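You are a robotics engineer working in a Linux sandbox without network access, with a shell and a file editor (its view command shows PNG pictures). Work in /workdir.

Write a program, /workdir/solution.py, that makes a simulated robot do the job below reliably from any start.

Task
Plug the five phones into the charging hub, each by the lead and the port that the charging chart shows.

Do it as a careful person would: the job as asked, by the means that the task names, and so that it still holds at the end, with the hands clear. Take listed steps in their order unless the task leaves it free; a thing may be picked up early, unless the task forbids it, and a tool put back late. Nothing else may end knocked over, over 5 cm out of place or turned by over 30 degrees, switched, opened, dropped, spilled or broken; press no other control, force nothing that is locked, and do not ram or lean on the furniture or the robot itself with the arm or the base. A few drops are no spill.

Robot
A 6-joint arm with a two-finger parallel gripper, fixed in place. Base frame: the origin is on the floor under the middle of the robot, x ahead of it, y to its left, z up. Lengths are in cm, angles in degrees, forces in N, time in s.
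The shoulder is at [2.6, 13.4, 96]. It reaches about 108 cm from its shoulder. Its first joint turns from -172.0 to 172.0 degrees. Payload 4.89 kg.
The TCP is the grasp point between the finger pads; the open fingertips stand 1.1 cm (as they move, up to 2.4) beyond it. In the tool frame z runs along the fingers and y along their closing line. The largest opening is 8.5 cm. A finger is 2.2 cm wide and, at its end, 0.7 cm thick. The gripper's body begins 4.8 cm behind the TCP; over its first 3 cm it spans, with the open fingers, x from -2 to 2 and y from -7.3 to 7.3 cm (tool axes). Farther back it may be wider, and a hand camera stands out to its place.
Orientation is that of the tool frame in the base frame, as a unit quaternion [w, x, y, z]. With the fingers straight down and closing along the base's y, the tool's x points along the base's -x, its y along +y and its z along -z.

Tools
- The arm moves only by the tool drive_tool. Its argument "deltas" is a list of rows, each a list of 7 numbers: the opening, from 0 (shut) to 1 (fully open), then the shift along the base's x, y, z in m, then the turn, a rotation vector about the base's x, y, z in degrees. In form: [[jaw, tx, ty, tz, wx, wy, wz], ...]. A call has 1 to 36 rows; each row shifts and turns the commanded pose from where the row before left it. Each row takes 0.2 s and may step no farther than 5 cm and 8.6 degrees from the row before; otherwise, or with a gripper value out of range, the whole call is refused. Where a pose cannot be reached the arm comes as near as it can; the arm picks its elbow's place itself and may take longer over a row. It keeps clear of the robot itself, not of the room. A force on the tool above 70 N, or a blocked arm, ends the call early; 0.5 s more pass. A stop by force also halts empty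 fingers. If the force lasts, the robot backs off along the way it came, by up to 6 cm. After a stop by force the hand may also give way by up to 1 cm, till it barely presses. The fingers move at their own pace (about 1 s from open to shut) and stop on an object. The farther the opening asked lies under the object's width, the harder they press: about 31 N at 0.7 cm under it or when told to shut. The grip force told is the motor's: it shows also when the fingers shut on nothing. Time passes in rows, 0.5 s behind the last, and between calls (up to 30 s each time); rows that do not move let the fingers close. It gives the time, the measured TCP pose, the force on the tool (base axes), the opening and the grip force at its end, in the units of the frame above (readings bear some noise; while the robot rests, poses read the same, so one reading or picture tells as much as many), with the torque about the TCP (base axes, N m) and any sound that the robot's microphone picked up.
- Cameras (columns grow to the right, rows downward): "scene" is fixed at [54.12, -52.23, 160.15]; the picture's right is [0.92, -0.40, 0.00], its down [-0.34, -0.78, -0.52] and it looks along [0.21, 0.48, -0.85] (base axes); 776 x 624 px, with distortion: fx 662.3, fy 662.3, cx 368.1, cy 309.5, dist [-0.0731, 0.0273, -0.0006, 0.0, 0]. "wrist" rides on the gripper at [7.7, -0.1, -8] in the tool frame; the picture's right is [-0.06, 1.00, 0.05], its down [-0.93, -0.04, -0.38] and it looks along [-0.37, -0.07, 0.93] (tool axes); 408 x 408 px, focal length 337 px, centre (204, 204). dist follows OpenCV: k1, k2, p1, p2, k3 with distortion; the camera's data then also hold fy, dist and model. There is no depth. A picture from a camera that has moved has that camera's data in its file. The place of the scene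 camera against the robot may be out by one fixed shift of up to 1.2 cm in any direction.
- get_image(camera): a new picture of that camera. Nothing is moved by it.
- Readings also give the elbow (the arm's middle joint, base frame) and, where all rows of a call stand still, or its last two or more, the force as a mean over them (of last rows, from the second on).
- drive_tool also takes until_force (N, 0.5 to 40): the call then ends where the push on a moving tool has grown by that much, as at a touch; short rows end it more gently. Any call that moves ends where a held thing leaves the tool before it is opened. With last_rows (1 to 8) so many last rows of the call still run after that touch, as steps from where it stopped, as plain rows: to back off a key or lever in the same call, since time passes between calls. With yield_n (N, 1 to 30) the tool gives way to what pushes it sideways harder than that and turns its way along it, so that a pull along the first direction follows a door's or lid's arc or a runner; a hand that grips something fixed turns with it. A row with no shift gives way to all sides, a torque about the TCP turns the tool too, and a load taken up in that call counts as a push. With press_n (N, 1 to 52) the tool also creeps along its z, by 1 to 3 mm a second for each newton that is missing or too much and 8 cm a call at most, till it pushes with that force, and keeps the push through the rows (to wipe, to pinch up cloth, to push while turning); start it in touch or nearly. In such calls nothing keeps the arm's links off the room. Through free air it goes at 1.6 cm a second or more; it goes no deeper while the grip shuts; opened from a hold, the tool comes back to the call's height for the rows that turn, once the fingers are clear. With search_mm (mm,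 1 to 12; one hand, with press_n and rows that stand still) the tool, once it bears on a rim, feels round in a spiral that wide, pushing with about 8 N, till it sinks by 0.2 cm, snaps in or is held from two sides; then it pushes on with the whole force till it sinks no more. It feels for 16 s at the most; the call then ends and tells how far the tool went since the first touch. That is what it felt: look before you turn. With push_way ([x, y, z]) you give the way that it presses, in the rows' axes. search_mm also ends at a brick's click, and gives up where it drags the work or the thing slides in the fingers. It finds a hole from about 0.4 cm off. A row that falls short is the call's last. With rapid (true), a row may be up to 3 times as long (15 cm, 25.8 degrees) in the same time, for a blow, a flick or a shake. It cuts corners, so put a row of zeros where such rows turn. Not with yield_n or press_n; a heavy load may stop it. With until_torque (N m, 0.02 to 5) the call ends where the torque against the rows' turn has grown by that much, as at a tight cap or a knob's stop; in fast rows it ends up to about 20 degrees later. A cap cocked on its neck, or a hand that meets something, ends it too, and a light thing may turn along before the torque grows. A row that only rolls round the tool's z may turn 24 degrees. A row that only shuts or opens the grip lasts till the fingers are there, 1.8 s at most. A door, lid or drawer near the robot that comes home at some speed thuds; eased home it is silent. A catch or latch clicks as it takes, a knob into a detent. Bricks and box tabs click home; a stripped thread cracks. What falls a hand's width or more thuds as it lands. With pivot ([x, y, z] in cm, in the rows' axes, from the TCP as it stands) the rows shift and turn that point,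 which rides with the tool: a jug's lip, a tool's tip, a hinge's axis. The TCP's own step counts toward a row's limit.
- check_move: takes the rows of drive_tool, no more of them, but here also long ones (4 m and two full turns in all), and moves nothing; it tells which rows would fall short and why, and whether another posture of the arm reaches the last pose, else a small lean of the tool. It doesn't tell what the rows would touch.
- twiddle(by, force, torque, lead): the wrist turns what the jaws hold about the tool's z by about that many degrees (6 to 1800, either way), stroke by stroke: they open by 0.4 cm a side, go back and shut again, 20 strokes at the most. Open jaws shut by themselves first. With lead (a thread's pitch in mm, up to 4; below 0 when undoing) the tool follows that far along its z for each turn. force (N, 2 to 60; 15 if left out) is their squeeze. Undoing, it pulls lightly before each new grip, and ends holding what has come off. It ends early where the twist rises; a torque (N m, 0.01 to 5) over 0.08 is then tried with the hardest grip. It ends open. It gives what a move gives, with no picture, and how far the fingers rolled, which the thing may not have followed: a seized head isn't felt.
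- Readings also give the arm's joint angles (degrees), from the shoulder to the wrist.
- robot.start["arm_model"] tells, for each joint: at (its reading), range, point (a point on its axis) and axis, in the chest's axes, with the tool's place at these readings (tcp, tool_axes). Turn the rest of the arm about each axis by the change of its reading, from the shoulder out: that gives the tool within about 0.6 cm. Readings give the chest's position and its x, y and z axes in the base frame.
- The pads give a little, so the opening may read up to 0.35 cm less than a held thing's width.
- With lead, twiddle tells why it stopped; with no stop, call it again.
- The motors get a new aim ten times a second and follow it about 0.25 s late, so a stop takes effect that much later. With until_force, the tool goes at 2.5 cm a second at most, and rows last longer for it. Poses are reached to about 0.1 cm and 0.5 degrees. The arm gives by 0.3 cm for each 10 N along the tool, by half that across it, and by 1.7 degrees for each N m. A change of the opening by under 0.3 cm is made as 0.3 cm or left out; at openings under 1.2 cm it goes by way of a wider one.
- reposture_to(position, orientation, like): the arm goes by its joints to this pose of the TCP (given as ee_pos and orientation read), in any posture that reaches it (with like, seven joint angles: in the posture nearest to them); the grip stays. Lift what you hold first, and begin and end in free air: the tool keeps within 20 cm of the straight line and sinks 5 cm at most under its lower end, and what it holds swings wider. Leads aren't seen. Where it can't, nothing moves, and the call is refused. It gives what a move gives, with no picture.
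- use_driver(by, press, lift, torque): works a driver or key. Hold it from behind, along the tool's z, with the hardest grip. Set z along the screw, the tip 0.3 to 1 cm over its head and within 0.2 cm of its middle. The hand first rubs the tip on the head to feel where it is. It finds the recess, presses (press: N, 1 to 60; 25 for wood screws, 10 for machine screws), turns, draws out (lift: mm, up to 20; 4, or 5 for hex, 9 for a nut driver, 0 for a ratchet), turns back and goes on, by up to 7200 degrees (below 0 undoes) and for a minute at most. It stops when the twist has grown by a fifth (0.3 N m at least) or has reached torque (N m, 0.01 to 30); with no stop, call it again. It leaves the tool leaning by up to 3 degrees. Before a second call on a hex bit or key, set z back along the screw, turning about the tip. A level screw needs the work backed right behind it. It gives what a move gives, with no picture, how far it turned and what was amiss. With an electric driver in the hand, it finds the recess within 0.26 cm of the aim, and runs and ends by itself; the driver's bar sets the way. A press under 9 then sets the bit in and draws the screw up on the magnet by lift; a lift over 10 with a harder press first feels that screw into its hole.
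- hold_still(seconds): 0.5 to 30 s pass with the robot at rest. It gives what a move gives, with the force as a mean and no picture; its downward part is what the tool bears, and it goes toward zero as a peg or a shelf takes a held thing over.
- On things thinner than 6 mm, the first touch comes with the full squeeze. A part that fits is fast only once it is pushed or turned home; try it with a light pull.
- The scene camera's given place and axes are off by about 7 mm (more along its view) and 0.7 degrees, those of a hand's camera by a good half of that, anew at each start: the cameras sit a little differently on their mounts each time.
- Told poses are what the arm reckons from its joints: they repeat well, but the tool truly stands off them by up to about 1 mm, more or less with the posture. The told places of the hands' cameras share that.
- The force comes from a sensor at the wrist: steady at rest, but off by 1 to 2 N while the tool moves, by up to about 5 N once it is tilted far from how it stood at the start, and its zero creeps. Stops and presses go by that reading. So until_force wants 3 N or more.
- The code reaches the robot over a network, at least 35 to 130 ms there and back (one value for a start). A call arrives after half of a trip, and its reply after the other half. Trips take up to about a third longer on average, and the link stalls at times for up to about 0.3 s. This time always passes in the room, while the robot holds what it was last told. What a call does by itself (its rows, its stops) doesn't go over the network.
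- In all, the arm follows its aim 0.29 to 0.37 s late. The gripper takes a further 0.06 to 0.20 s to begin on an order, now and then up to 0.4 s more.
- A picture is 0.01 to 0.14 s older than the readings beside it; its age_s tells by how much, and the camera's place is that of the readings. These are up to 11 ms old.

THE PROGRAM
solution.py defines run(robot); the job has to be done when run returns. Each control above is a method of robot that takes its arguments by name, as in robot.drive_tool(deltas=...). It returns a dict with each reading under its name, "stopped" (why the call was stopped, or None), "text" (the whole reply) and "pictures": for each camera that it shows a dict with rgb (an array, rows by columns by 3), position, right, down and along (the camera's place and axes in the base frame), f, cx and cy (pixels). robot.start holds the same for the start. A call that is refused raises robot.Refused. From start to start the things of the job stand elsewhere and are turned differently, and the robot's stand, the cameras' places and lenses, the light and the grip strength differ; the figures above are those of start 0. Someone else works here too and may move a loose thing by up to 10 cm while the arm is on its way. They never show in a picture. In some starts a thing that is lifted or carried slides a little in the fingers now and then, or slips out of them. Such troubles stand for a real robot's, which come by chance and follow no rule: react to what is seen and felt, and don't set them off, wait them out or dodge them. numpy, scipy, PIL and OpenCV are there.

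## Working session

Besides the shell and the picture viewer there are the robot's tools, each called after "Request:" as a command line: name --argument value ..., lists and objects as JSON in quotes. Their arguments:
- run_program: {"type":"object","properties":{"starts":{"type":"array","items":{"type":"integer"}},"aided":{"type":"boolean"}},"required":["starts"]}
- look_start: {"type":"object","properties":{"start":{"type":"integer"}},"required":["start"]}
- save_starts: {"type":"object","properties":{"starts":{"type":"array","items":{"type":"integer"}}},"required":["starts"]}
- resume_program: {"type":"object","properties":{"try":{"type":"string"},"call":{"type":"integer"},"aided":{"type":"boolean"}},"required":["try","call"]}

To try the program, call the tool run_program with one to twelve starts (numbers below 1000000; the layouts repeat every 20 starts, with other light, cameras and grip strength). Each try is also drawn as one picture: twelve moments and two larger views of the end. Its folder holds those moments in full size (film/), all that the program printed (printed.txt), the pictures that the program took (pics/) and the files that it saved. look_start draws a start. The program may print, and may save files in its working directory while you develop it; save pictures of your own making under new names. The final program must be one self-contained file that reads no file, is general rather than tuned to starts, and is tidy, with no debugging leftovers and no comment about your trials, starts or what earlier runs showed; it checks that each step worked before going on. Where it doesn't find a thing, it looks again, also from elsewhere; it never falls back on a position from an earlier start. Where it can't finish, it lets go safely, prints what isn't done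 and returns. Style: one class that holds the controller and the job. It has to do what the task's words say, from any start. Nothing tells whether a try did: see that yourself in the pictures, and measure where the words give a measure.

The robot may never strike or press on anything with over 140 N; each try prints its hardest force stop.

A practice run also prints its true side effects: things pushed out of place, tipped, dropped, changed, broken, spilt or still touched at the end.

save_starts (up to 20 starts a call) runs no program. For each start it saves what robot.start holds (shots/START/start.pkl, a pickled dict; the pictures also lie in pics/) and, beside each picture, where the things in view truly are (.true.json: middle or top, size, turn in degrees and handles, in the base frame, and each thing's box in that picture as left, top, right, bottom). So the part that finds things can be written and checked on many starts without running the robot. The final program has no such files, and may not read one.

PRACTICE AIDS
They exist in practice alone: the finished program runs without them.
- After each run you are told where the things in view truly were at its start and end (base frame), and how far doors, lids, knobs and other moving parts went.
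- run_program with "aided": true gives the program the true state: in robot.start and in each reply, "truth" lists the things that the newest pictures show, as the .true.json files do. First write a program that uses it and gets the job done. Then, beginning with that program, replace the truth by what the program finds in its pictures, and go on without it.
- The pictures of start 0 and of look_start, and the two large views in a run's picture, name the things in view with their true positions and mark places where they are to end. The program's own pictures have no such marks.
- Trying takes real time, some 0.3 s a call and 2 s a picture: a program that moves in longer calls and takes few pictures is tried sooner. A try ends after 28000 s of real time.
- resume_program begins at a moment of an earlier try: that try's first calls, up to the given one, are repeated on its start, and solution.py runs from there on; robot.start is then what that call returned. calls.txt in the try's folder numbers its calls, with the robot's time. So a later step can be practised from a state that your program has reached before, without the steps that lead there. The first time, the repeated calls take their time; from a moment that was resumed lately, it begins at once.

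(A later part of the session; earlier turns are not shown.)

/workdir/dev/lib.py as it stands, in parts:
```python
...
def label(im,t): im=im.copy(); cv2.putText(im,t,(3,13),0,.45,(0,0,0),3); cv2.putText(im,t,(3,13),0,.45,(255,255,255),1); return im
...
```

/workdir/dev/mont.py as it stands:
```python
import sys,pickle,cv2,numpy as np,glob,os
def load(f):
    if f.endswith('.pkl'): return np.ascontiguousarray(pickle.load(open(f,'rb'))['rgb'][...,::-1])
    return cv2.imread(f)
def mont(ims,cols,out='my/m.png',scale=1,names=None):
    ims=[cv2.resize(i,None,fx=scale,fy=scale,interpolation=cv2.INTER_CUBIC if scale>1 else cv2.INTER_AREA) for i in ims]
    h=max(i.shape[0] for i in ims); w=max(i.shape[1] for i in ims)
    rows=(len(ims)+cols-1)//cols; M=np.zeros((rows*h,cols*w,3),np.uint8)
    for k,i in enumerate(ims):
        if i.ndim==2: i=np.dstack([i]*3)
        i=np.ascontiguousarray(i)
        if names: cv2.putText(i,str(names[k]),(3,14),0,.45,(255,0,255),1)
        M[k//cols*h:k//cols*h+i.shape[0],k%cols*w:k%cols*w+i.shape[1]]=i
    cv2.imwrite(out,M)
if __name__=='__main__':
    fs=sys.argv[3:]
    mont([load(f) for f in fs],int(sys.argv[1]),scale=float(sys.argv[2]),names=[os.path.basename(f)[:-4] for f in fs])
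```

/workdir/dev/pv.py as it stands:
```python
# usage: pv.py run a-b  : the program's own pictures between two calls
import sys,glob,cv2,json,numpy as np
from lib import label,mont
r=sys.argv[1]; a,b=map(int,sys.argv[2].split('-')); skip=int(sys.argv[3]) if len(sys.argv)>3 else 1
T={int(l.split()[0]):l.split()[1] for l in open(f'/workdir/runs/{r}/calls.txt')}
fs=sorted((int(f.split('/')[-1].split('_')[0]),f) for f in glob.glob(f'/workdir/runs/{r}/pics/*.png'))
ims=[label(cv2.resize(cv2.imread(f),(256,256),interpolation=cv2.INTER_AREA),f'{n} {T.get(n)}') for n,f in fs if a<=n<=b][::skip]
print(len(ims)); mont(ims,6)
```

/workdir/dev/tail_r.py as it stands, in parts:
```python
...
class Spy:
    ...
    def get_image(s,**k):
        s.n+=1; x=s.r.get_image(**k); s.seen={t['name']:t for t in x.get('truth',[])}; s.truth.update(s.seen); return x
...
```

View /workdir/my/m.png

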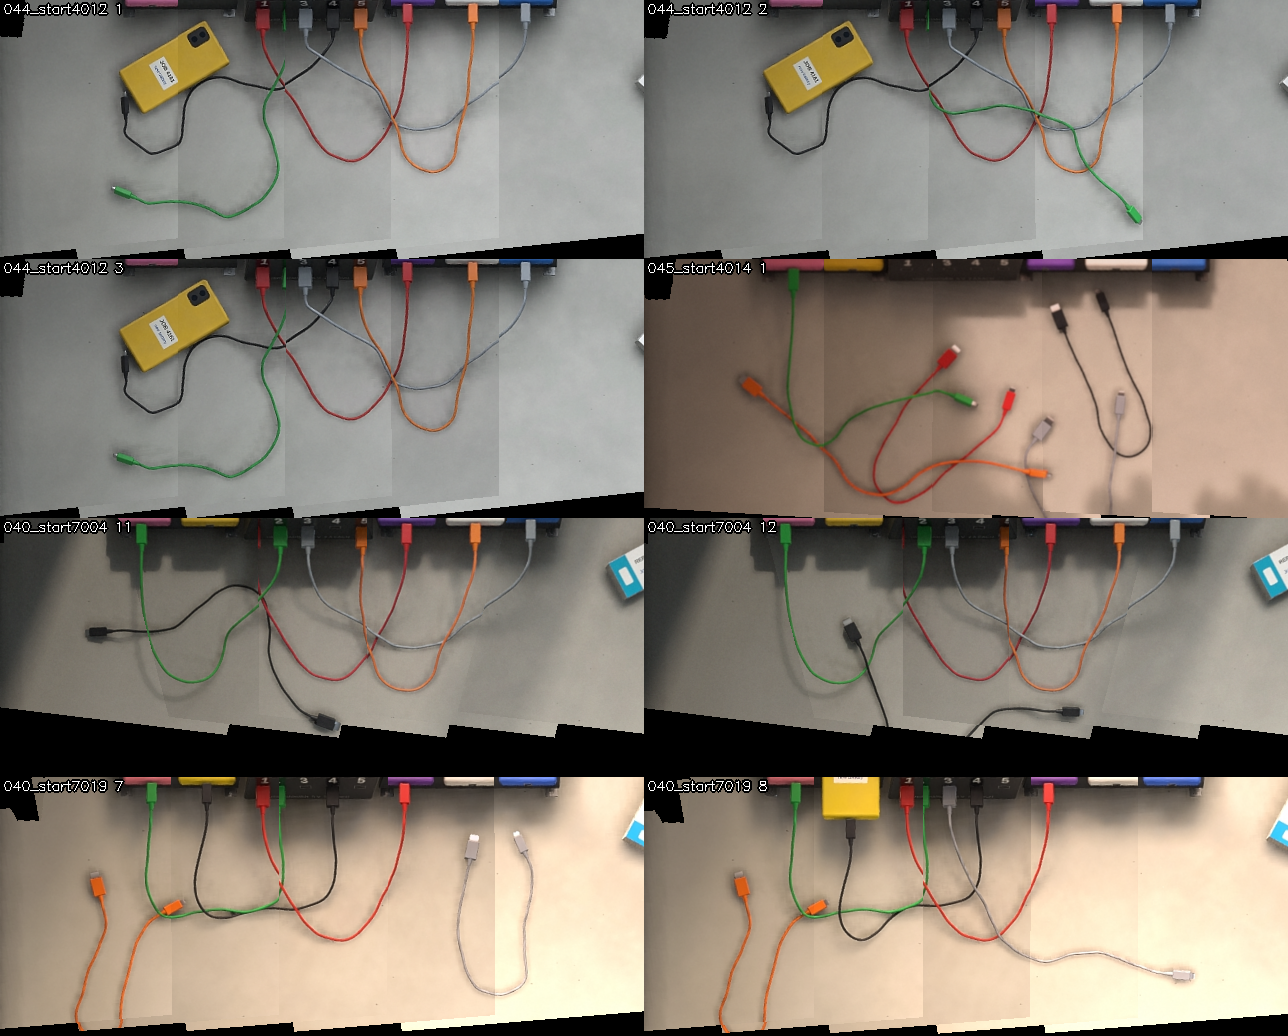

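```bash
cd /workdir && cat dev/lib.py; ls -la my/m.png
```

```text
import sys,glob,pickle,time
sys.path.insert(0,'/workdir/dev')
from mont import mont
exec(compile(''.join(open(f).read() for f in sorted(glob.glob('/workdir/src/*.py'))),'/workdir/solution.py','exec'))
np.set_printoptions(precision=2,suppress=True,linewidth=200)
def load(d):
    D=pickle.load(open(glob.glob(f'/workdir/runs/{d}')[-1]+'/data.pkl','rb'))
    return Record(**D)
def V(D,tag):
    return [Record(**{**vars(v),'rgb':v.rgb.astype(np.float32)}) for t,v in D.log if t==tag]
def bgr(x): return np.ascontiguousarray(np.clip(x,0,255).astype(np.uint8)[...,::-1]) if x.ndim==3 else np.clip(x,0,255).astype(np.uint8)
def show(v):
    im=bgr(v.rgb); cs,_=cv2.findContours(v.clear.astype(np.uint8),cv2.RETR_LIST,cv2.CHAIN_APPROX_NONE); cv2.drawContours(im,cs,-1,(0,255,255),1); return im
NAMES=['red','green','grey','black','orange']
def pname(lead,kind): return ('wide ' if kind=='hub' else 'small ')+NAMES[lead]+' plug'
def prep(D,vs):
    for v in vs:
        v.shares,ok=lead_shares(v,D.leads,D.origin-PORT_HEIGHT*UP,heading(D.yaw)); v.open=ok.astype(np.float32)
    return vs
def err(p,t):
    yaw=t['yaw']+90; c=np.array(t['centre'])+heading(yaw)*(0.1 if p.kind=='phone' else 0)
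    return np.r_[(p.centre-c)@axes_of((yaw,0,0)),wrap(p.turn[0]-yaw)]
PAL=np.array([[0,0,255],[0,200,0],[255,200,100],[255,0,255],[0,160,255]],float)
def paint(v): return np.clip(np.tensordot(v.shares,PAL,(0,0))+(v.open<.5)[...,None]*60,0,255).astype(np.uint8)
def crop(v,im,c,half=3.5,size=200,plugs=()):
    px=project(v,c); s=size/(2*half*v.focal[0]/((c-v.position)@v.axes[2]))
    M=np.array([[s,0,size/2-s*px[0]],[0,s,size/2-s*px[1]]]); o=cv2.warpAffine(im,M,(size,size),flags=cv2.INTER_CUBIC)
    for p in plugs:
        for sh,sz in plug_parts(p.kind)[:2]:
            q=project(v,box_corners(p.centre+sh*axes_of(p.turn)[:,0],p.turn,sz))*s+M[:,2]
            cv2.polylines(o,[(cv2.convexHull(q.astype(np.float32))*16).astype(np.int32)],True,(255,255,255) if sh==0 else (0,255,255),1,cv2.LINE_AA,4)
    return o
class Off(ChargingJob):
    def __init__(s,D):
        s.set_front(D.origin,heading(D.yaw+90)); s.leads=D.leads; s.ends=[]; s.aim=D.origin; s.q=[]
        s.find_station=lambda:(D.hub,D.ports,D.cols); s.read_chart=lambda c:(D.leads,D.phones); s.learn_job()
    def look_at(s,*a,**k): return s.q.pop(0)
def topview(sc,table,size=300,half=6.5):
    v=sc.views[0]; c=sc.plug.centre; pts=lattice(c,heading(-90),np.linspace(-half,half,size),heading(180),np.linspace(-half,half,size))
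    im=bgr(sample(v,pts)); px=lambda p:(int((c[1]-p[1]+half)/2/half*size),int((c[0]-p[0]+half)/2/half*size))
    for p in sc.others: cv2.circle(im,px(p),1,(255,255,255),-1)
    for p in plug_points(sc.plug): cv2.circle(im,px(p),1,(0,0,0) if sc.plug.lead!=3 else (200,200,200),-1)
    for p in sc.lying: cv2.circle(im,px(p),1,(255,255,0),-1)
    for p in sc.hanging: h=p[2]-table; cv2.circle(im,px(p),1,(0,255,255) if h<1 else (255,0,0) if h<2.5 else (255,0,255),-1)
    return im
def unpack(v):
    if not hasattr(v,'png'): return Record(**{**vars(v),'rgb':v.rgb.astype(np.float32)})
    rgb=cv2.imdecode(v.png,1).astype(np.float32)
    return Record(**{**vars(v),'rgb':rgb,'clear':np.unpackbits(v.clear).reshape(rgb.shape[:2])>0})
def V(D,tag): return [unpack(v) for t,v in D.log if t==tag]
def job(D,step):
    j=Off.__new__(Off); j.set_front(D.origin,heading(D.yaw+90)); j.leads=D.leads; j.aim=D.origin
    ev=next(e for e in D.events if e.step==step); j.table=ev.table; j.reaches=lambda *a:True
    j.rightmost,*_,j.leftmost=sorted(j.side_of(x.port) for x in D.ends)
    j.ends=[Record(**{"tangled":False,**vars(e),'seated':s,'plug':p,'tried':[]}) for e,s,p in zip(D.ends,ev.seated,ev.plugs)]
    return j,ev,next(e for e in j.ends if pname(e.lead,e.kind)==ev.name)
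def label(im,t): im=im.copy(); cv2.putText(im,t,(3,13),0,.45,(0,0,0),3); cv2.putText(im,t,(3,13),0,.45,(255,255,255),1); return im
def event_pics(D,step,size=300,n=3,tilted=True):
    ev=next(e for e in D.events if e.step==step); vs=V(D,f'close{step}'); R=lambda v:cv2.resize(bgr(v.rgb)[::-1,::-1],(size,size),interpolation=cv2.INTER_AREA)
    if ev.scene is None: im=R(vs[0])
    else:
        ev.scene.views=vs; im=topview(ev.scene,ev.table,size); g=ev.grasp; c=ev.scene.plug.centre; half=6.5
        px=lambda p:(int((c[1]-p[1]+half)/2/half*size),int((c[0]-p[0]+half)/2/half*size))
        for p in ev.scene.plug.cord: cv2.circle(im,px(p),2,(0,0,0),1)
        if g:
            for s in (-1,1): cv2.polylines(im,[np.array([px(g.tips+x*heading(g.turn[0])+s*(g.opening/2+y)*heading(g.turn[0]+90)) for x,y in ((-1.1,0),(1.1,0),(1.1,.7),(-1.1,.7))])],True,(0,0,255),1)
            if g.entry is not None: cv2.circle(im,px(g.entry),5,(0,0,255),1)
    hs=[R(v) for v in V(D,f'hand{step}')][:n]
    return [label(im,f'{step} {ev.name}')]+[R(vs[2])]*tilted+hs+[np.zeros_like(im)]*(n-len(hs))
-rw-r--r-- 1 agent agent 1543284 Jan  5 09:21 my/m.png
```

```bash
cd /workdir && cat dev/mont.py; ls -lat my dev | head -12
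```

```text
import sys,pickle,cv2,numpy as np,glob,os
def load(f):
    if f.endswith('.pkl'): return np.ascontiguousarray(pickle.load(open(f,'rb'))['rgb'][...,::-1])
    return cv2.imread(f)
def mont(ims,cols,out='my/m.png',scale=1,names=None):
    ims=[cv2.resize(i,None,fx=scale,fy=scale,interpolation=cv2.INTER_CUBIC if scale>1 else cv2.INTER_AREA) for i in ims]
    h=max(i.shape[0] for i in ims); w=max(i.shape[1] for i in ims)
    rows=(len(ims)+cols-1)//cols; M=np.zeros((rows*h,cols*w,3),np.uint8)
    for k,i in enumerate(ims):
        if i.ndim==2: i=np.dstack([i]*3)
        i=np.ascontiguousarray(i)
        if names: cv2.putText(i,str(names[k]),(3,14),0,.45,(255,0,255),1)
        M[k//cols*h:k//cols*h+i.shape[0],k%cols*w:k%cols*w+i.shape[1]]=i
    cv2.imwrite(out,M)
if __name__=='__main__':
    fs=sys.argv[3:]
    mont([load(f) for f in fs],int(sys.argv[1]),scale=float(sys.argv[2]),names=[os.path.basename(f)[:-4] for f in fs])
dev:
total 71228
-rw-r--r--  1 agent agent      577 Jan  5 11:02 pv.py
drwxr-xr-x  2 agent agent     4096 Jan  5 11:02 .
drwxr-xr-x 18 agent agent     4096 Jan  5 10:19 ..
-rw-r--r--  1 agent agent    15029 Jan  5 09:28 tail_r.py
-rw-r--r--  1 agent agent      210 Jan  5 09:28 b4.py
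-rw-r--r--  1 agent agent     9024 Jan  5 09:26 tail.py
-rw-r--r--  1 agent agent      313 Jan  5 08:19 b2.py
-rw-r--r--  1 agent agent      983 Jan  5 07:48 b3.py
-rw-r--r--  1 agent agent      397 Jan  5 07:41 odd.sh
-rw-r--r--  1 agent agent     4840 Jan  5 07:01 lib.py
```

```bash
cd /workdir && sed -i "s#out='my/m.png'#out='/workdir/my/m.png'#" dev/mont.py && python3 dev/pv.py 050_start8014 170-312
```

```text
17
```

View /workdir/my/m.png

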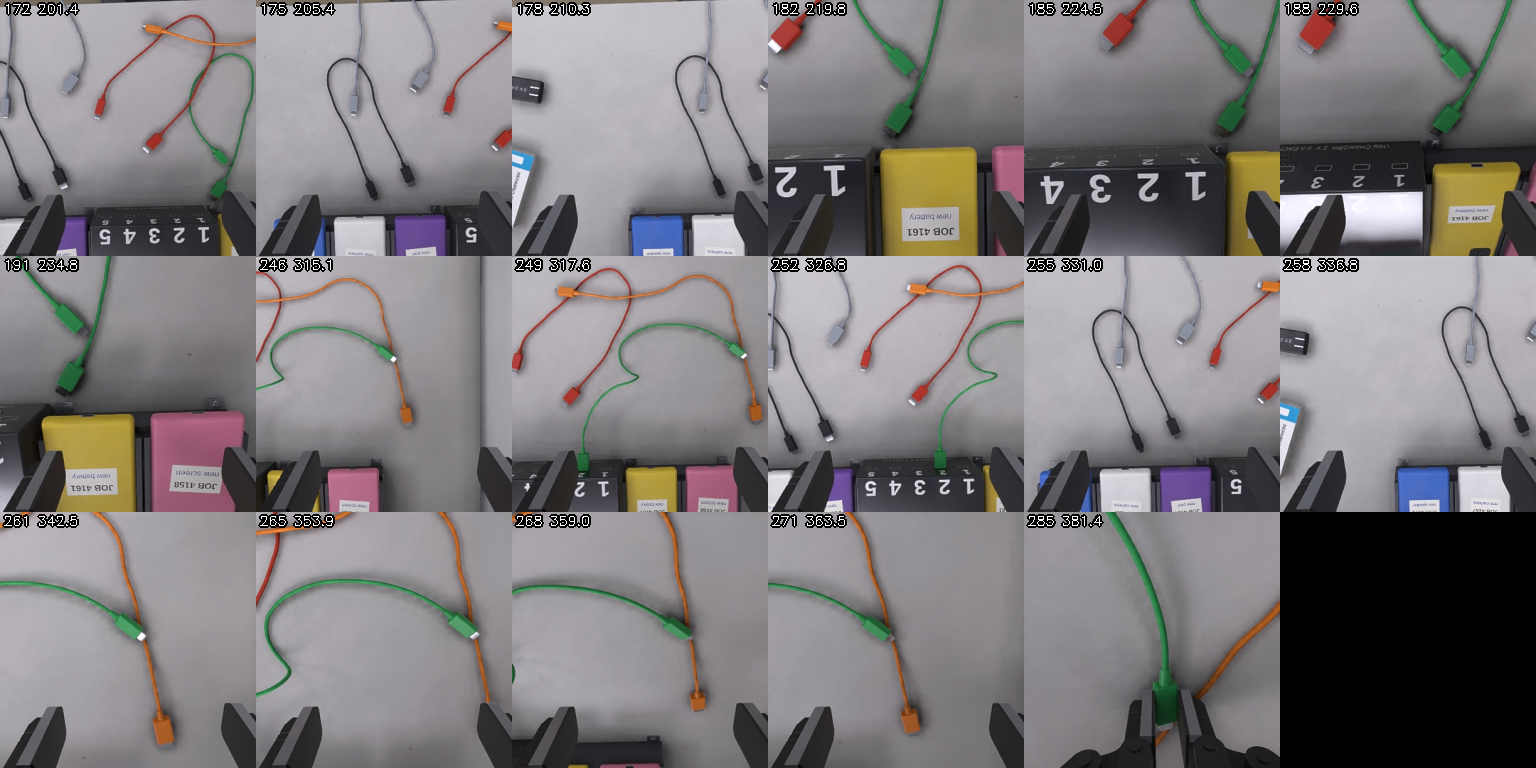

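```bash
cd /workdir && python3 dev/pv.py 050_start8014 285-345; cat > solution.py <<'EOF'
def run(robot):
    print(robot.start["text"][:900])
    x = robot.get_image(camera="wrist")
    print([(t['name'], t['centre'], t.get('yaw'), t.get('tilt')) for t in x.get('truth', []) if 'green' in t['name'] or 'phone' in t['name']])
EOF
```

```text
10
```

View /workdir/my/m.png

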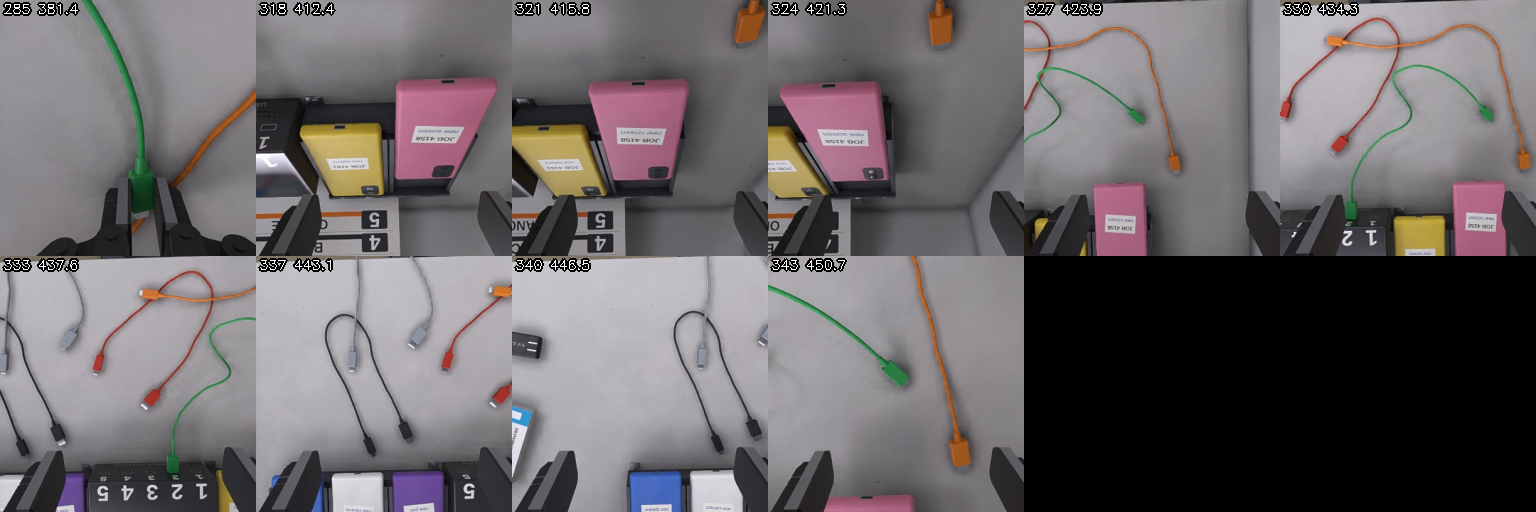

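Request:
resume_program --try "050_start8014" --call 258 --aided true

```text
start 8014: the program ran to its end; ended at 337 s after 1 calls; force stops 0; side effects: charge lead green c is still touched; picture: runs/051_start8014/film.png
truly, at the start (base frame, cm): red lead middle [54.1, -6.6, 72.9]; wide red plug middle [66.7, -10.4, 73.0], turned -140.0 degrees; small red plug middle [60.2, -19.1, 73.0], turned -110.0 degrees; green lead middle [61.7, 1.5, 72.8]; wide green plug middle [75.7, -0.3, 73.0], turned -126.0 degrees; small green plug middle [70.0, 0.5, 73.0], turned -48.0 degrees; grey lead middle [45.3, -28.5, 72.7]; wide grey plug middle [55.8, -23.7, 73.0], turned -129.0 degrees; small grey plug middle [58.9, -35.0, 73.0], turned -99.0 degrees; black lead middle [60.6, -34.2, 72.8]; wide black plug middle [71.6, -26.9, 73.0], turned -71.0 degrees; small black plug middle [73.7, -33.2, 73.0], turned -71.0 degrees; orange lead middle [50.2, 2.6, 72.9]; wide orange plug middle [62.4, 11.1, 73.0], turned -50.0 degrees; small orange plug middle [61.9, 1.9, 73.0], turned -76.0 degrees; purple phone middle [85.0, -26.1, 77.1], turned -93.0 degrees
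truly, at the end (base frame, cm): red lead middle [54.0, -6.7, 72.8]; wide red plug middle [66.8, -10.5, 73.0], turned -136.0 degrees; small red plug middle [60.2, -19.1, 73.0], turned -111.0 degrees; green lead middle [66.1, 2.5, 75.9]; wide green plug middle [76.7, -8.4, 76.7], turned -93.0 degrees; small green plug middle [76.9, 11.2, 77.1], turned 87.0 degrees; grey lead middle [45.3, -28.5, 72.7]; wide grey plug middle [55.8, -23.7, 73.0], turned -129.0 degrees; small grey plug middle [58.9, -35.0, 73.0], turned -99.0 degrees; black lead middle [60.6, -34.2, 72.8]; wide black plug middle [71.6, -26.9, 73.0], turned -71.0 degrees; small black plug middle [73.7, -33.2, 73.0], turned -71.0 degrees; orange lead middle [54.7, 10.5, 73.0]; wide orange plug middle [71.7, 20.1, 73.2], turned -82.0 degrees; small orange plug middle [49.8, -9.6, 73.3], turned 167.0 degrees; pink phone middle [86.7, 10.7, 77.1], turned -93.0 degrees
time: 336.8
ee_pos: [77.12, 10.42, 79.35]
orientation: [0.005, 0.026, 0.987, 0.157]
ft_force: [0.9, 0.4, -0.6]
wrist_torque: [0.04, 0.03, 0.02]
grip_width: 1.4
grip_force: 32.7
joint angles: [-8.6, 42.8, 0.0, 85.9, 127.0, 71.9, -5.8]
elbow: [34.68, -3.59, 127.21]
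joints allow a turn about the tool's z of: [180.0, -170.0]
chest position: [0.0, 0.02, 96.0]
chest axes: [[1.0, 0.0, 0.0], [0.0, 1.0, 0.0], [0.0, 0.0, 1.0]]
stopped in row 14: the force on the tool changed by as much as was asked; the commanded pose now lies on the row's line, as far along as the tool got
[('green lead', [66.1, 2.5, 75.9], None, None), ('wide green plug', [76.7, -8.4, 76.7], -93.0, 91), ('small green plug', [76.9, 11.2, 77.1], 87.0, 90), ('pink phone', [86.7, 10.7, 77.1], -93.0, 0)]
```

Request:
resume_program --try "050_start8014" --call 260 --aided true

```text
start 8014: the program ran to its end; ended at 341 s after 1 calls; force stops 0; side effects: charge pink is still touched; charge lead green c is still touched; picture: runs/052_start8014/film.png
truly, at the start (base frame, cm): red lead middle [54.1, -6.6, 72.9]; wide red plug middle [66.7, -10.4, 73.0], turned -140.0 degrees; small red plug middle [60.2, -19.1, 73.0], turned -110.0 degrees; green lead middle [61.7, 1.5, 72.8]; wide green plug middle [75.7, -0.3, 73.0], turned -126.0 degrees; small green plug middle [70.0, 0.5, 73.0], turned -48.0 degrees; grey lead middle [45.3, -28.5, 72.7]; wide grey plug middle [55.8, -23.7, 73.0], turned -129.0 degrees; small grey plug middle [58.9, -35.0, 73.0], turned -99.0 degrees; black lead middle [60.6, -34.2, 72.8]; wide black plug middle [71.6, -26.9, 73.0], turned -71.0 degrees; small black plug middle [73.7, -33.2, 73.0], turned -71.0 degrees; orange lead middle [50.2, 2.6, 72.9]; wide orange plug middle [62.4, 11.1, 73.0], turned -50.0 degrees; small orange plug middle [61.9, 1.9, 73.0], turned -76.0 degrees; purple phone middle [85.0, -26.1, 77.1], turned -93.0 degrees
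truly, at the end (base frame, cm): red lead middle [54.0, -6.7, 72.8]; wide red plug middle [66.8, -10.5, 73.0], turned -136.0 degrees; small red plug middle [60.2, -19.1, 73.0], turned -111.0 degrees; green lead middle [66.1, 2.5, 75.9]; wide green plug middle [76.7, -8.4, 76.7], turned -93.0 degrees; small green plug middle [76.9, 11.1, 77.2], turned 87.0 degrees; grey lead middle [45.3, -28.5, 72.7]; wide grey plug middle [55.8, -23.7, 73.0], turned -129.0 degrees; small grey plug middle [58.9, -35.0, 73.0], turned -99.0 degrees; black lead middle [60.6, -34.2, 72.8]; wide black plug middle [71.6, -26.9, 73.0], turned -71.0 degrees; small black plug middle [73.7, -33.2, 73.0], turned -71.0 degrees; orange lead middle [54.7, 10.5, 73.0]; wide orange plug middle [71.7, 20.1, 73.2], turned -82.0 degrees; small orange plug middle [49.8, -9.6, 73.3], turned 167.0 degrees; pink phone middle [86.7, 10.7, 77.1], turned -93.0 degrees
time: 341.0
ee_pos: [77.7, 10.38, 79.37]
orientation: [-0.011, 0.023, 0.987, 0.158]
ft_force: [-4.9, 1.3, 1.2]
wrist_torque: [0.06, -0.01, 0.01]
grip_width: 1.4
grip_force: 32.7
joint angles: [-8.5, 44.1, 0.0, 82.9, 123.3, 72.1, -6.4]
elbow: [35.28, -3.69, 126.51]
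joints allow a turn about the tool's z of: [180.0, -160.0]
chest position: [-0.01, 0.02, 96.0]
chest axes: [[1.0, 0.0, 0.0002], [0.0, 1.0, 0.0], [-0.0002, 0.0, 1.0]]
stopped in row 10: the force on the tool changed by as much as was asked; the commanded pose now lies on the row's line, as far along as the tool got
[('green lead', [66.1, 2.5, 75.9], None, None), ('wide green plug', [76.7, -8.4, 76.7], -93.0, 90), ('small green plug', [76.9, 11.1, 77.2], 87.0, 89), ('pink phone', [86.7, 10.7, 77.1], -93.0, 0)]
```

Request:
resume_program --try "050_start8014" --call 261 --aided true

```text
start 8014: the program ran to its end; ended at 343 s after 1 calls; force stops 0; side effects: charge lead green c is still touched; picture: runs/053_start8014/film.png
truly, at the start (base frame, cm): red lead middle [54.1, -6.6, 72.9]; wide red plug middle [66.7, -10.4, 73.0], turned -140.0 degrees; small red plug middle [60.2, -19.1, 73.0], turned -110.0 degrees; green lead middle [61.7, 1.5, 72.8]; wide green plug middle [75.7, -0.3, 73.0], turned -126.0 degrees; small green plug middle [70.0, 0.5, 73.0], turned -48.0 degrees; grey lead middle [45.3, -28.5, 72.7]; wide grey plug middle [55.8, -23.7, 73.0], turned -129.0 degrees; small grey plug middle [58.9, -35.0, 73.0], turned -99.0 degrees; black lead middle [60.6, -34.2, 72.8]; wide black plug middle [71.6, -26.9, 73.0], turned -71.0 degrees; small black plug middle [73.7, -33.2, 73.0], turned -71.0 degrees; orange lead middle [50.2, 2.6, 72.9]; wide orange plug middle [62.4, 11.1, 73.0], turned -50.0 degrees; small orange plug middle [61.9, 1.9, 73.0], turned -76.0 degrees; purple phone middle [85.0, -26.1, 77.1], turned -93.0 degrees
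truly, at the end (base frame, cm): red lead middle [54.0, -6.7, 72.8]; wide red plug middle [66.8, -10.5, 73.0], turned -136.0 degrees; small red plug middle [60.2, -19.1, 73.0], turned -111.0 degrees; green lead middle [65.5, 2.4, 75.9]; wide green plug middle [76.7, -8.4, 76.7], turned -93.0 degrees; small green plug middle [75.5, 11.2, 77.1], turned 87.0 degrees; grey lead middle [45.3, -28.5, 72.7]; wide grey plug middle [55.8, -23.7, 73.0], turned -129.0 degrees; small grey plug middle [58.9, -35.0, 73.0], turned -99.0 degrees; black lead middle [60.6, -34.2, 72.8]; wide black plug middle [71.6, -26.9, 73.0], turned -71.0 degrees; small black plug middle [73.7, -33.2, 73.0], turned -71.0 degrees; orange lead middle [54.7, 10.5, 73.0]; wide orange plug middle [71.7, 20.1, 73.2], turned -82.0 degrees; small orange plug middle [49.8, -9.6, 73.3], turned 167.0 degrees; pink phone middle [85.3, 10.8, 77.1], turned -92.0 degrees
time: 342.5
ee_pos: [76.16, 10.39, 79.32]
orientation: [0.009, 0.024, 0.987, 0.16]
ft_force: [1.6, 0.6, 1.6]
wrist_torque: [0.09, 0.12, 0.06]
grip_width: 1.4
grip_force: 32.7
joint angles: [-8.8, 41.7, 0.0, 88.3, 128.7, 71.6, -6.3]
elbow: [34.08, -3.69, 127.71]
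joints allow a turn about the tool's z of: [180.0, -170.0]
chest position: [0.0, 0.02, 96.0]
chest axes: [[1.0, 0.0, 0.0], [0.0, 1.0, 0.0], [0.0, 0.0, 1.0]]
[('green lead', [65.5, 2.4, 75.9], None, None), ('wide green plug', [76.7, -8.4, 76.7], -93.0, 90), ('small green plug', [75.5, 11.2, 77.1], 87.0, 91), ('pink phone', [85.3, 10.8, 77.1], -92.0, 0)]
```

View /workdir/runs/050_start8032/film.png

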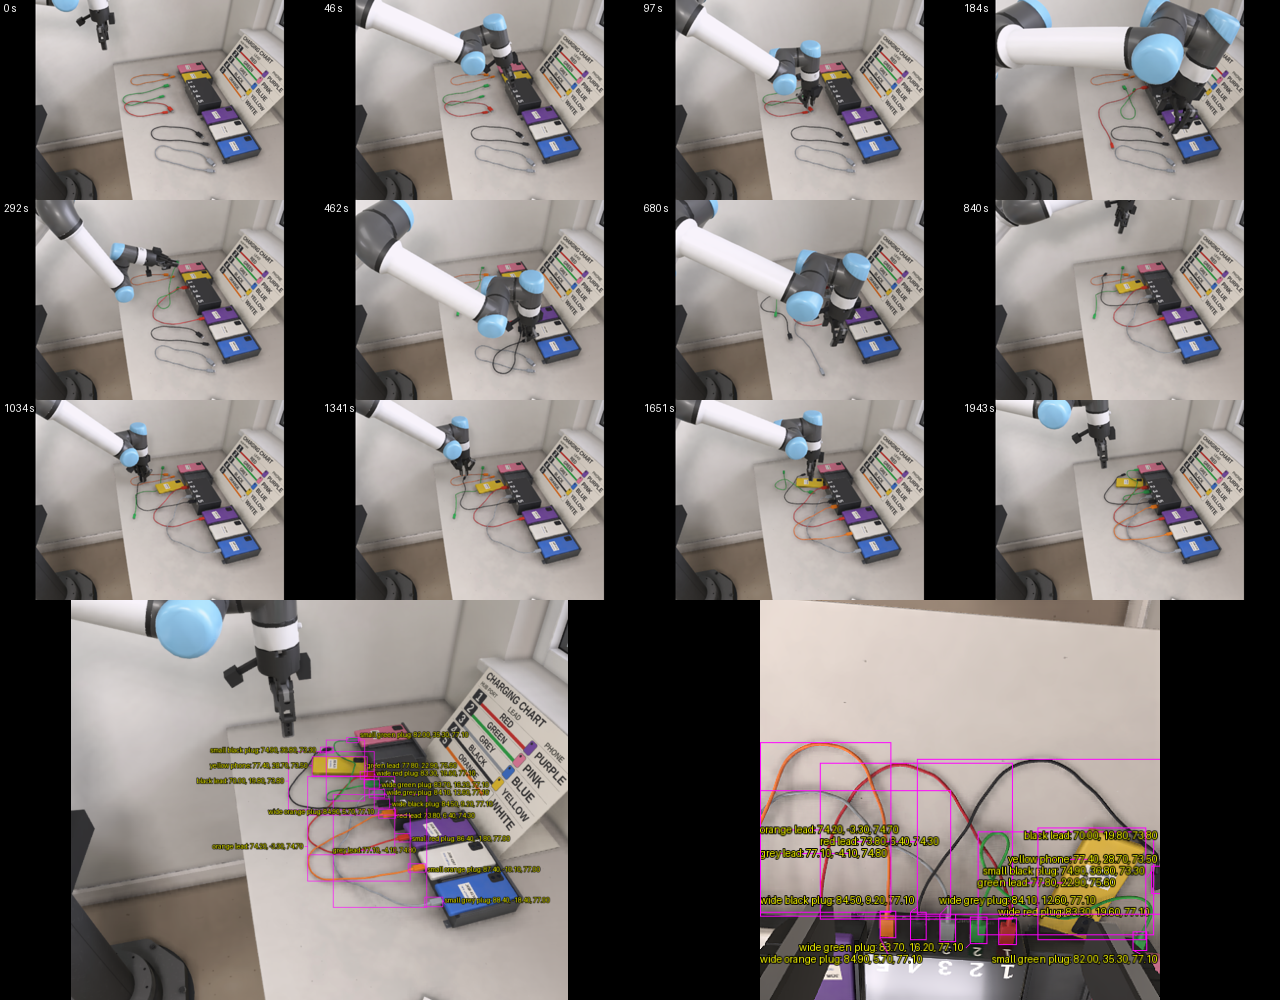

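```bash
cd /workdir && cat > dev/pv.py <<'EOF'
# usage: pv.py run a-b [skip] : the program's own pictures between two calls
import sys,glob,cv2,json,numpy as np
from lib import label,mont
r=sys.argv[1]; a,b=map(int,sys.argv[2].split('-')); skip=int(sys.argv[3]) if len(sys.argv)>3 else 1
T=[(int(l.split()[0]),l.split()[1]) for l in open(f'/workdir/runs/{r}/calls.txt') if 'get_image' in l]
fs=[f for n,f in sorted((int(f.split('/')[-1].split('_')[0]),f) for f in glob.glob(f'/workdir/runs/{r}/pics/*.png')) if n>0]
print(len(T),len(fs)); fs=fs[len(fs)-len(T):]
ims=[label(cv2.resize(cv2.imread(f)[::-1,::-1],(240,240),interpolation=cv2.INTER_AREA),f'{n} {t}') for (n,t),f in zip(T,fs) if a<=n<=b][::skip]
print(len(ims)); mont(ims,6)
EOF
awk '$2>=655&&$2<=815{printf "%s %s %s; ",$1,$2,substr($4,1,1)}' runs/050_start8032/calls.txt; a=$(awk '$2>=655{print $1; exit}' runs/050_start8032/calls.txt); b=$(awk '$2>=800{print $1; exit}' runs/050_start8032/calls.txt); python3 dev/pv.py 050_start8032 $a-$b
```

```text
510 657.2 d; 511 659.6 d; 512 661.7 d; 513 662.7 d; 514 663.8 d; 515 663.9 c; 516 666.6 d; 517 666.7 g; 518 666.8 c; 519 668.7 d; 520 668.8 g; 521 669.0 c; 522 670.9 d; 523 671.0 g; 524 671.2 c; 525 673.1 d; 526 673.1 g; 527 673.3 c; 528 675.2 d; 529 675.3 g; 530 676.0 c; 531 677.9 d; 532 678.0 g; 533 678.2 c; 534 679.7 d; 535 679.8 g; 536 679.9 c; 537 681.6 d; 538 681.7 g; 539 681.9 c; 540 683.5 d; 541 683.7 g; 542 684.7 c; 543 684.8 c; 544 688.0 d; 545 689.3 d; 546 691.7 d; 547 692.8 d; 548 693.8 d; 549 695.0 d; 550 696.1 d; 551 697.8 d; 552 700.3 d; 553 701.2 d; 554 702.5 d; 555 703.5 d; 556 705.2 d; 557 712.3 d; 558 714.4 d; 559 715.5 d; 560 716.6 d; 561 718.6 d; 562 720.8 d; 563 722.5 d; 564 723.5 d; 565 724.6 d; 566 724.7 c; 567 726.8 d; 568 726.9 g; 569 727.1 c; 570 729.0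 d; 571 729.1 g; 572 729.3 c; 573 731.1 d; 574 731.2 g; 575 731.4 c; 576 733.3 d; 577 733.4 g; 578 733.6 c; 579 735.4 d; 580 735.5 g; 581 736.3 c; 582 739.6 d; 583 739.7 g; 584 740.1 c; 585 741.5 d; 586 741.6 g; 587 741.8 c; 588 743.5 d; 589 743.6 g; 590 743.8 c; 591 745.5 d; 592 745.6 g; 593 746.7 c; 594 746.8 c; 595 750.0 d; 596 751.3 d; 597 753.7 d; 598 754.8 d; 599 755.8 d; 600 757.5 d; 601 759.8 d; 602 760.7 d; 603 762.0 d; 604 763.0 d; 605 764.7 d; 606 764.8 c; 607 772.7 d; 608 774.1 d; 609 775.6 d; 610 777.1 d; 611 778.8 d; 612 780.5 d; 613 782.1 d; 614 783.8 d; 615 785.5 d; 616 787.2 d; 617 789.0 d; 618 791.1 d; 619 793.6 d; 620 796.2 d; 621 796.4 c; 622 796.5 c; 623 796.6 c; 624 804.5 d; 625 812.4 d; 626 815.0 d; 257 257
18
```

View /workdir/my/m.png

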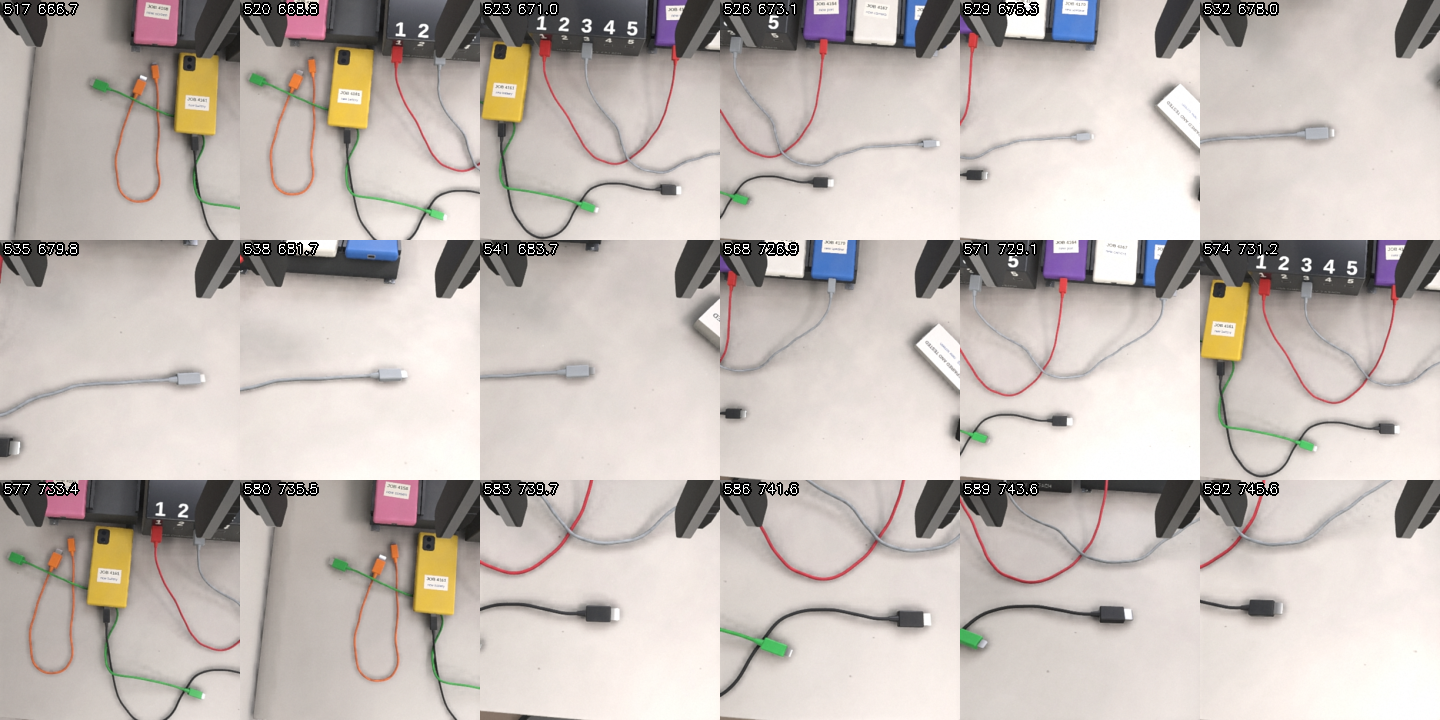

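```bash
cd /workdir && awk '$2>=440&&$2<=590{printf "%s %s %s; ",$1,$2,substr($4,1,1)}' runs/050_start8032/calls.txt; a=$(awk '$2>=440{print $1; exit}' runs/050_start8032/calls.txt); b=$(awk '$2>=580{print $1; exit}' runs/050_start8032/calls.txt); python3 dev/pv.py 050_start8032 $a-$b
```

```text
350 440.0 d; 351 440.1 g; 352 440.3 c; 353 442.2 d; 354 442.2 g; 355 442.4 c; 356 444.3 d; 357 444.4 g; 358 444.6 c; 359 446.5 d; 360 446.6 g; 361 447.4 c; 362 447.5 c; 363 449.6 d; 364 449.7 g; 365 449.9 c; 366 451.4 d; 367 451.5 g; 368 451.6 c; 369 453.3 d; 370 453.4 g; 371 453.6 c; 372 455.3 d; 373 455.4 g; 374 456.5 c; 375 456.6 c; 376 458.6 d; 377 459.9 d; 378 462.3 d; 379 463.4 d; 380 464.4 d; 381 465.5 d; 382 466.6 d; 383 468.3 d; 384 470.4 d; 385 471.3 d; 386 472.8 d; 387 473.9 d; 388 475.6 d; 389 475.6 c; 390 481.3 d; 391 482.8 d; 392 484.3 d; 393 485.8 d; 394 487.5 d; 395 489.2 d; 396 490.9 d; 397 492.5 d; 398 494.2 d; 399 495.9 d; 400 497.7 d; 401 499.8 d; 402 502.3 d; 403 505.0 d; 404 505.1 c; 405 513.0 d; 406 520.9 d; 407 523.5 d; 408 525.6 d; 409 526.7 d; 410 527.8 d; 411 528.8 d; 412 529.9 d; 413 532.6 d; 414 534.6 d; 415 537.0 d; 416 538.2 d; 417 539.3 d; 418 540.6 d; 419 543.7 d; 420 545.1 d; 421 546.1 d; 422 547.2 d; 423 548.5 d; 424 549.4 d; 425 549.5 c; 426 551.6 d; 427 551.7 g; 428 551.9 c; 429 553.3 d; 430 553.4 g; 431 553.5 c; 432 555.0 d; 433 555.1 g; 434 555.3 c; 435 557.8 d; 436 557.9 g; 437 558.0 c; 438 559.9 d; 439 560.0 g; 440 560.2 c; 441 562.1 d; 442 562.2 g; 443 562.3 c; 444 564.2 d; 445 564.3 g; 446 564.5 c; 447 566.4 d; 448 566.5 g; 449 567.4 c; 450 567.5 c; 451 567.6 c; 452 569.5 d; 453 569.6 g; 454 569.8 c; 455 571.3 d; 456 571.5 g; 457 571.6 c; 458 573.3 d; 459 573.4 g; 460 573.6 c; 461 575.3 d; 462 575.4 g; 463 576.6 c; 464 576.7 c; 465 579.5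 d; 466 580.8 d; 467 583.2 d; 468 584.3 d; 469 585.4 d; 470 586.5 d; 471 587.5 d; 472 589.2 d; 257 257
20
```

View /workdir/my/m.png

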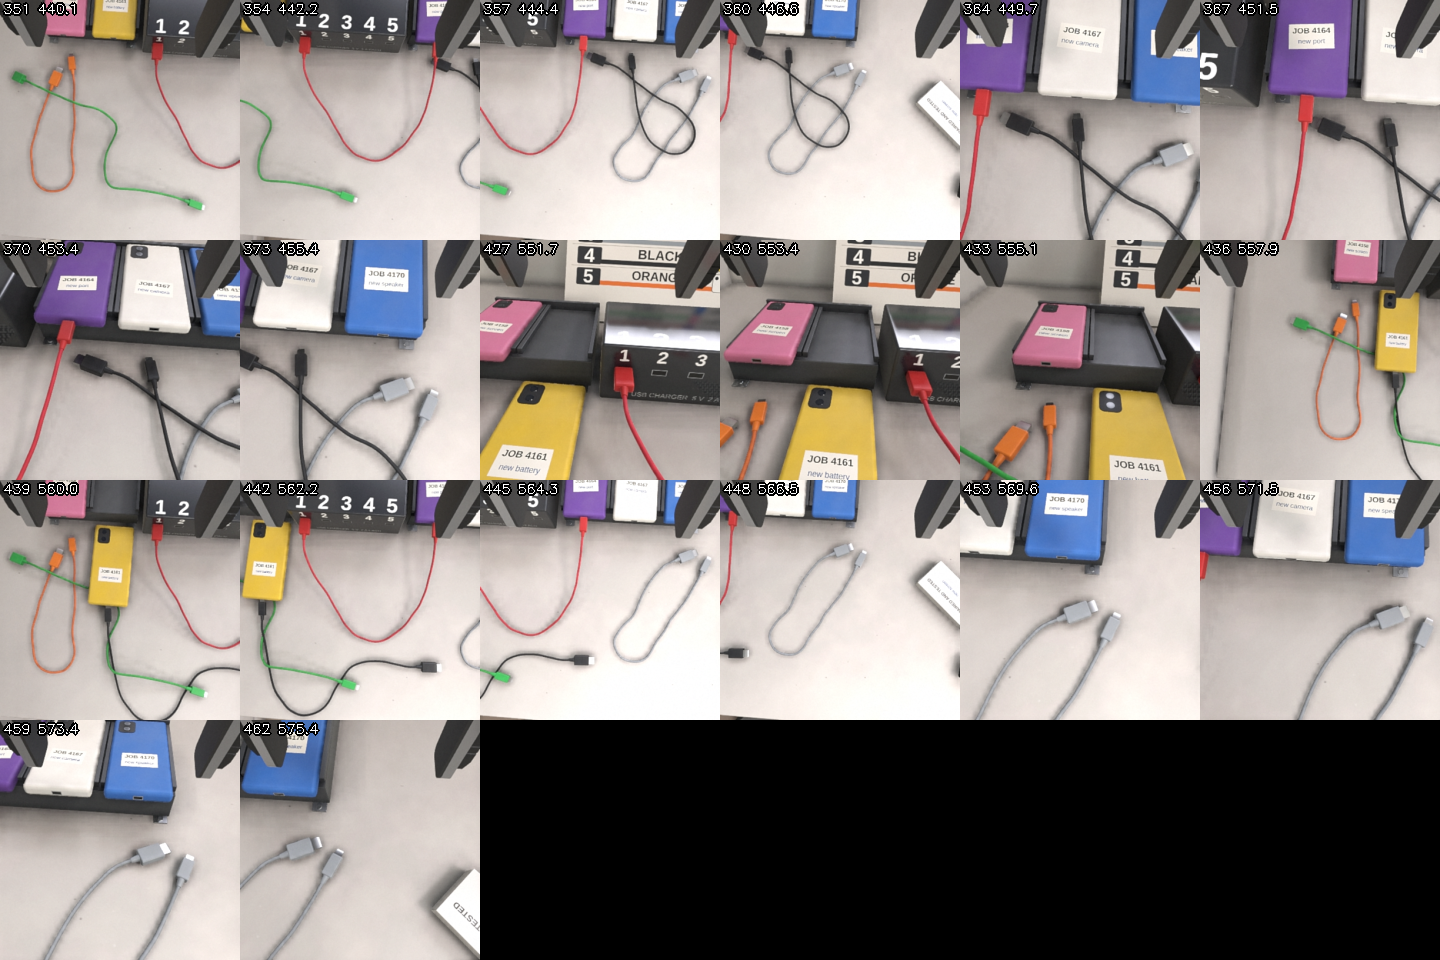

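```bash
cd /workdir && cat > solution.py <<'EOF'
import numpy as np, cv2
def run(robot):
    print(" | ".join(l for l in robot.start["text"][:900].splitlines() if l[:5] not in ("joint", "chest", "elbow")))
    x = robot.get_image(camera="wrist")
    print([(t['name'], t['centre'], t.get('yaw'), t.get('tilt'), t.get('foot_top_z')) for t in x.get('truth', []) if 'small black' in t['name'] or 'phone' in t['name']])
EOF
```

```text
(no output)
```

Request:
resume_program --try "050_start8032" --call 412 --aided true

```text
start 8032: the program ran to its end; ended at 530 s after 1 calls; force stops 0; side effects: charge lead black c is still touched; picture: runs/054_start8032/film.png
truly, at the start (base frame, cm): red lead middle [62.2, 11.8, 73.3]; wide red plug middle [74.7, 9.2, 73.3], turned -153.0 degrees; small red plug middle [72.0, 7.5, 73.3], turned -89.0 degrees; green lead middle [61.4, 19.8, 73.2]; wide green plug middle [75.3, 26.7, 73.3], turned -77.0 degrees; small green plug middle [71.7, 18.5, 73.3], turned -75.0 degrees; grey lead middle [74.1, -16.4, 73.1]; wide grey plug middle [85.6, -20.4, 73.3], turned -149.0 degrees; small grey plug middle [84.4, -24.1, 73.3], turned -105.0 degrees; black lead middle [73.8, -5.4, 73.1]; wide black plug middle [84.6, -7.3, 73.3], turned -145.0 degrees; small black plug middle [85.9, -12.2, 73.3], turned -110.0 degrees; orange lead middle [65.8, 34.2, 73.1]; wide orange plug middle [76.5, 36.5, 73.3], turned -102.0 degrees; small orange plug middle [79.8, 34.1, 73.3], turned -73.0 degrees
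truly, at the end (base frame, cm): red lead middle [73.6, 6.4, 74.9]; wide red plug middle [83.3, 19.6, 77.1], turned -83.0 degrees; small red plug middle [86.4, -1.8, 77.0], turned -83.0 degrees; green lead middle [66.9, 25.3, 75.0]; wide green plug middle [75.4, 42.8, 74.0], turned 165.0 degrees; small green plug middle [59.6, 8.2, 73.5], turned 170.0 degrees; grey lead middle [74.1, -16.4, 73.1]; wide grey plug middle [85.6, -20.5, 73.3], turned -149.0 degrees; small grey plug middle [84.4, -24.1, 73.3], turned -107.0 degrees; black lead middle [66.3, 14.8, 73.9]; wide black plug middle [63.8, -6.1, 73.3], turned 11.0 degrees; small black plug middle [81.4, 26.7, 77.1], turned 97.0 degrees; orange lead middle [65.8, 34.2, 73.1]; wide orange plug middle [76.5, 36.5, 73.3], turned -102.0 degrees; small orange plug middle [79.8, 34.1, 73.3], turned -73.0 degrees; yellow phone middle [91.5, 28.0, 77.1], turned -83.0 degrees
time: 529.9 | ee_pos: [81.73, 26.76, 79.19] | orientation: [0.041, -0.058, 0.997, -0.001] | ft_force: [0.0, 0.6, -0.9] | wrist_torque: [-0.1, 0.01, -0.02] | grip_width: 1.19 | grip_force: 33.8
[('small black plug', [81.4, 26.7, 77.1], 97.0, 87, [76.6, 77.5]), ('yellow phone', [91.5, 28.0, 77.1], -83.0, 0, [76.4, 77.7])]
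```

Request:
resume_program --try "050_start8032" --call 415 --aided true

```text
start 8032: the program ran to its end; ended at 537 s after 1 calls; force stops 0; side effects: charge yellow is still touched; charge lead black c is still touched; picture: runs/055_start8032/film.png
truly, at the start (base frame, cm): red lead middle [62.2, 11.8, 73.3]; wide red plug middle [74.7, 9.2, 73.3], turned -153.0 degrees; small red plug middle [72.0, 7.5, 73.3], turned -89.0 degrees; green lead middle [61.4, 19.8, 73.2]; wide green plug middle [75.3, 26.7, 73.3], turned -77.0 degrees; small green plug middle [71.7, 18.5, 73.3], turned -75.0 degrees; grey lead middle [74.1, -16.4, 73.1]; wide grey plug middle [85.6, -20.4, 73.3], turned -149.0 degrees; small grey plug middle [84.4, -24.1, 73.3], turned -105.0 degrees; black lead middle [73.8, -5.4, 73.1]; wide black plug middle [84.6, -7.3, 73.3], turned -145.0 degrees; small black plug middle [85.9, -12.2, 73.3], turned -110.0 degrees; orange lead middle [65.8, 34.2, 73.1]; wide orange plug middle [76.5, 36.5, 73.3], turned -102.0 degrees; small orange plug middle [79.8, 34.1, 73.3], turned -73.0 degrees
truly, at the end (base frame, cm): red lead middle [73.6, 6.4, 74.9]; wide red plug middle [83.3, 19.6, 77.1], turned -83.0 degrees; small red plug middle [86.4, -1.8, 77.0], turned -83.0 degrees; green lead middle [66.9, 25.3, 75.0]; wide green plug middle [75.4, 42.8, 74.0], turned 165.0 degrees; small green plug middle [59.6, 8.2, 73.5], turned 170.0 degrees; grey lead middle [74.1, -16.4, 73.1]; wide grey plug middle [85.6, -20.5, 73.3], turned -149.0 degrees; small grey plug middle [84.4, -24.1, 73.3], turned -107.0 degrees; black lead middle [67.1, 14.8, 74.0]; wide black plug middle [63.8, -6.1, 73.3], turned 11.0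 degrees; small black plug middle [82.7, 26.9, 77.2], turned 97.0 degrees; orange lead middle [65.8, 34.2, 73.1]; wide orange plug middle [76.5, 36.5, 73.3], turned -102.0 degrees; small orange plug middle [79.8, 34.1, 73.3], turned -73.0 degrees; yellow phone middle [91.5, 28.0, 77.1], turned -83.0 degrees
time: 537.0 | ee_pos: [83.08, 26.93, 79.33] | orientation: [0.026, -0.06, 0.998, 0.001] | ft_force: [-5.2, -0.2, 3.9] | wrist_torque: [-0.05, -0.03, 0.0] | grip_width: 1.19 | grip_force: 33.8 | stopped in row 9: the force on the tool changed by as much as was asked; the commanded pose now lies on the row's line, as far along as the tool got
[('small black plug', [82.7, 26.9, 77.2], 97.0, 85, [76.7, 77.7]), ('yellow phone', [91.5, 28.0, 77.1], -83.0, 0, [76.4, 77.7])]
```

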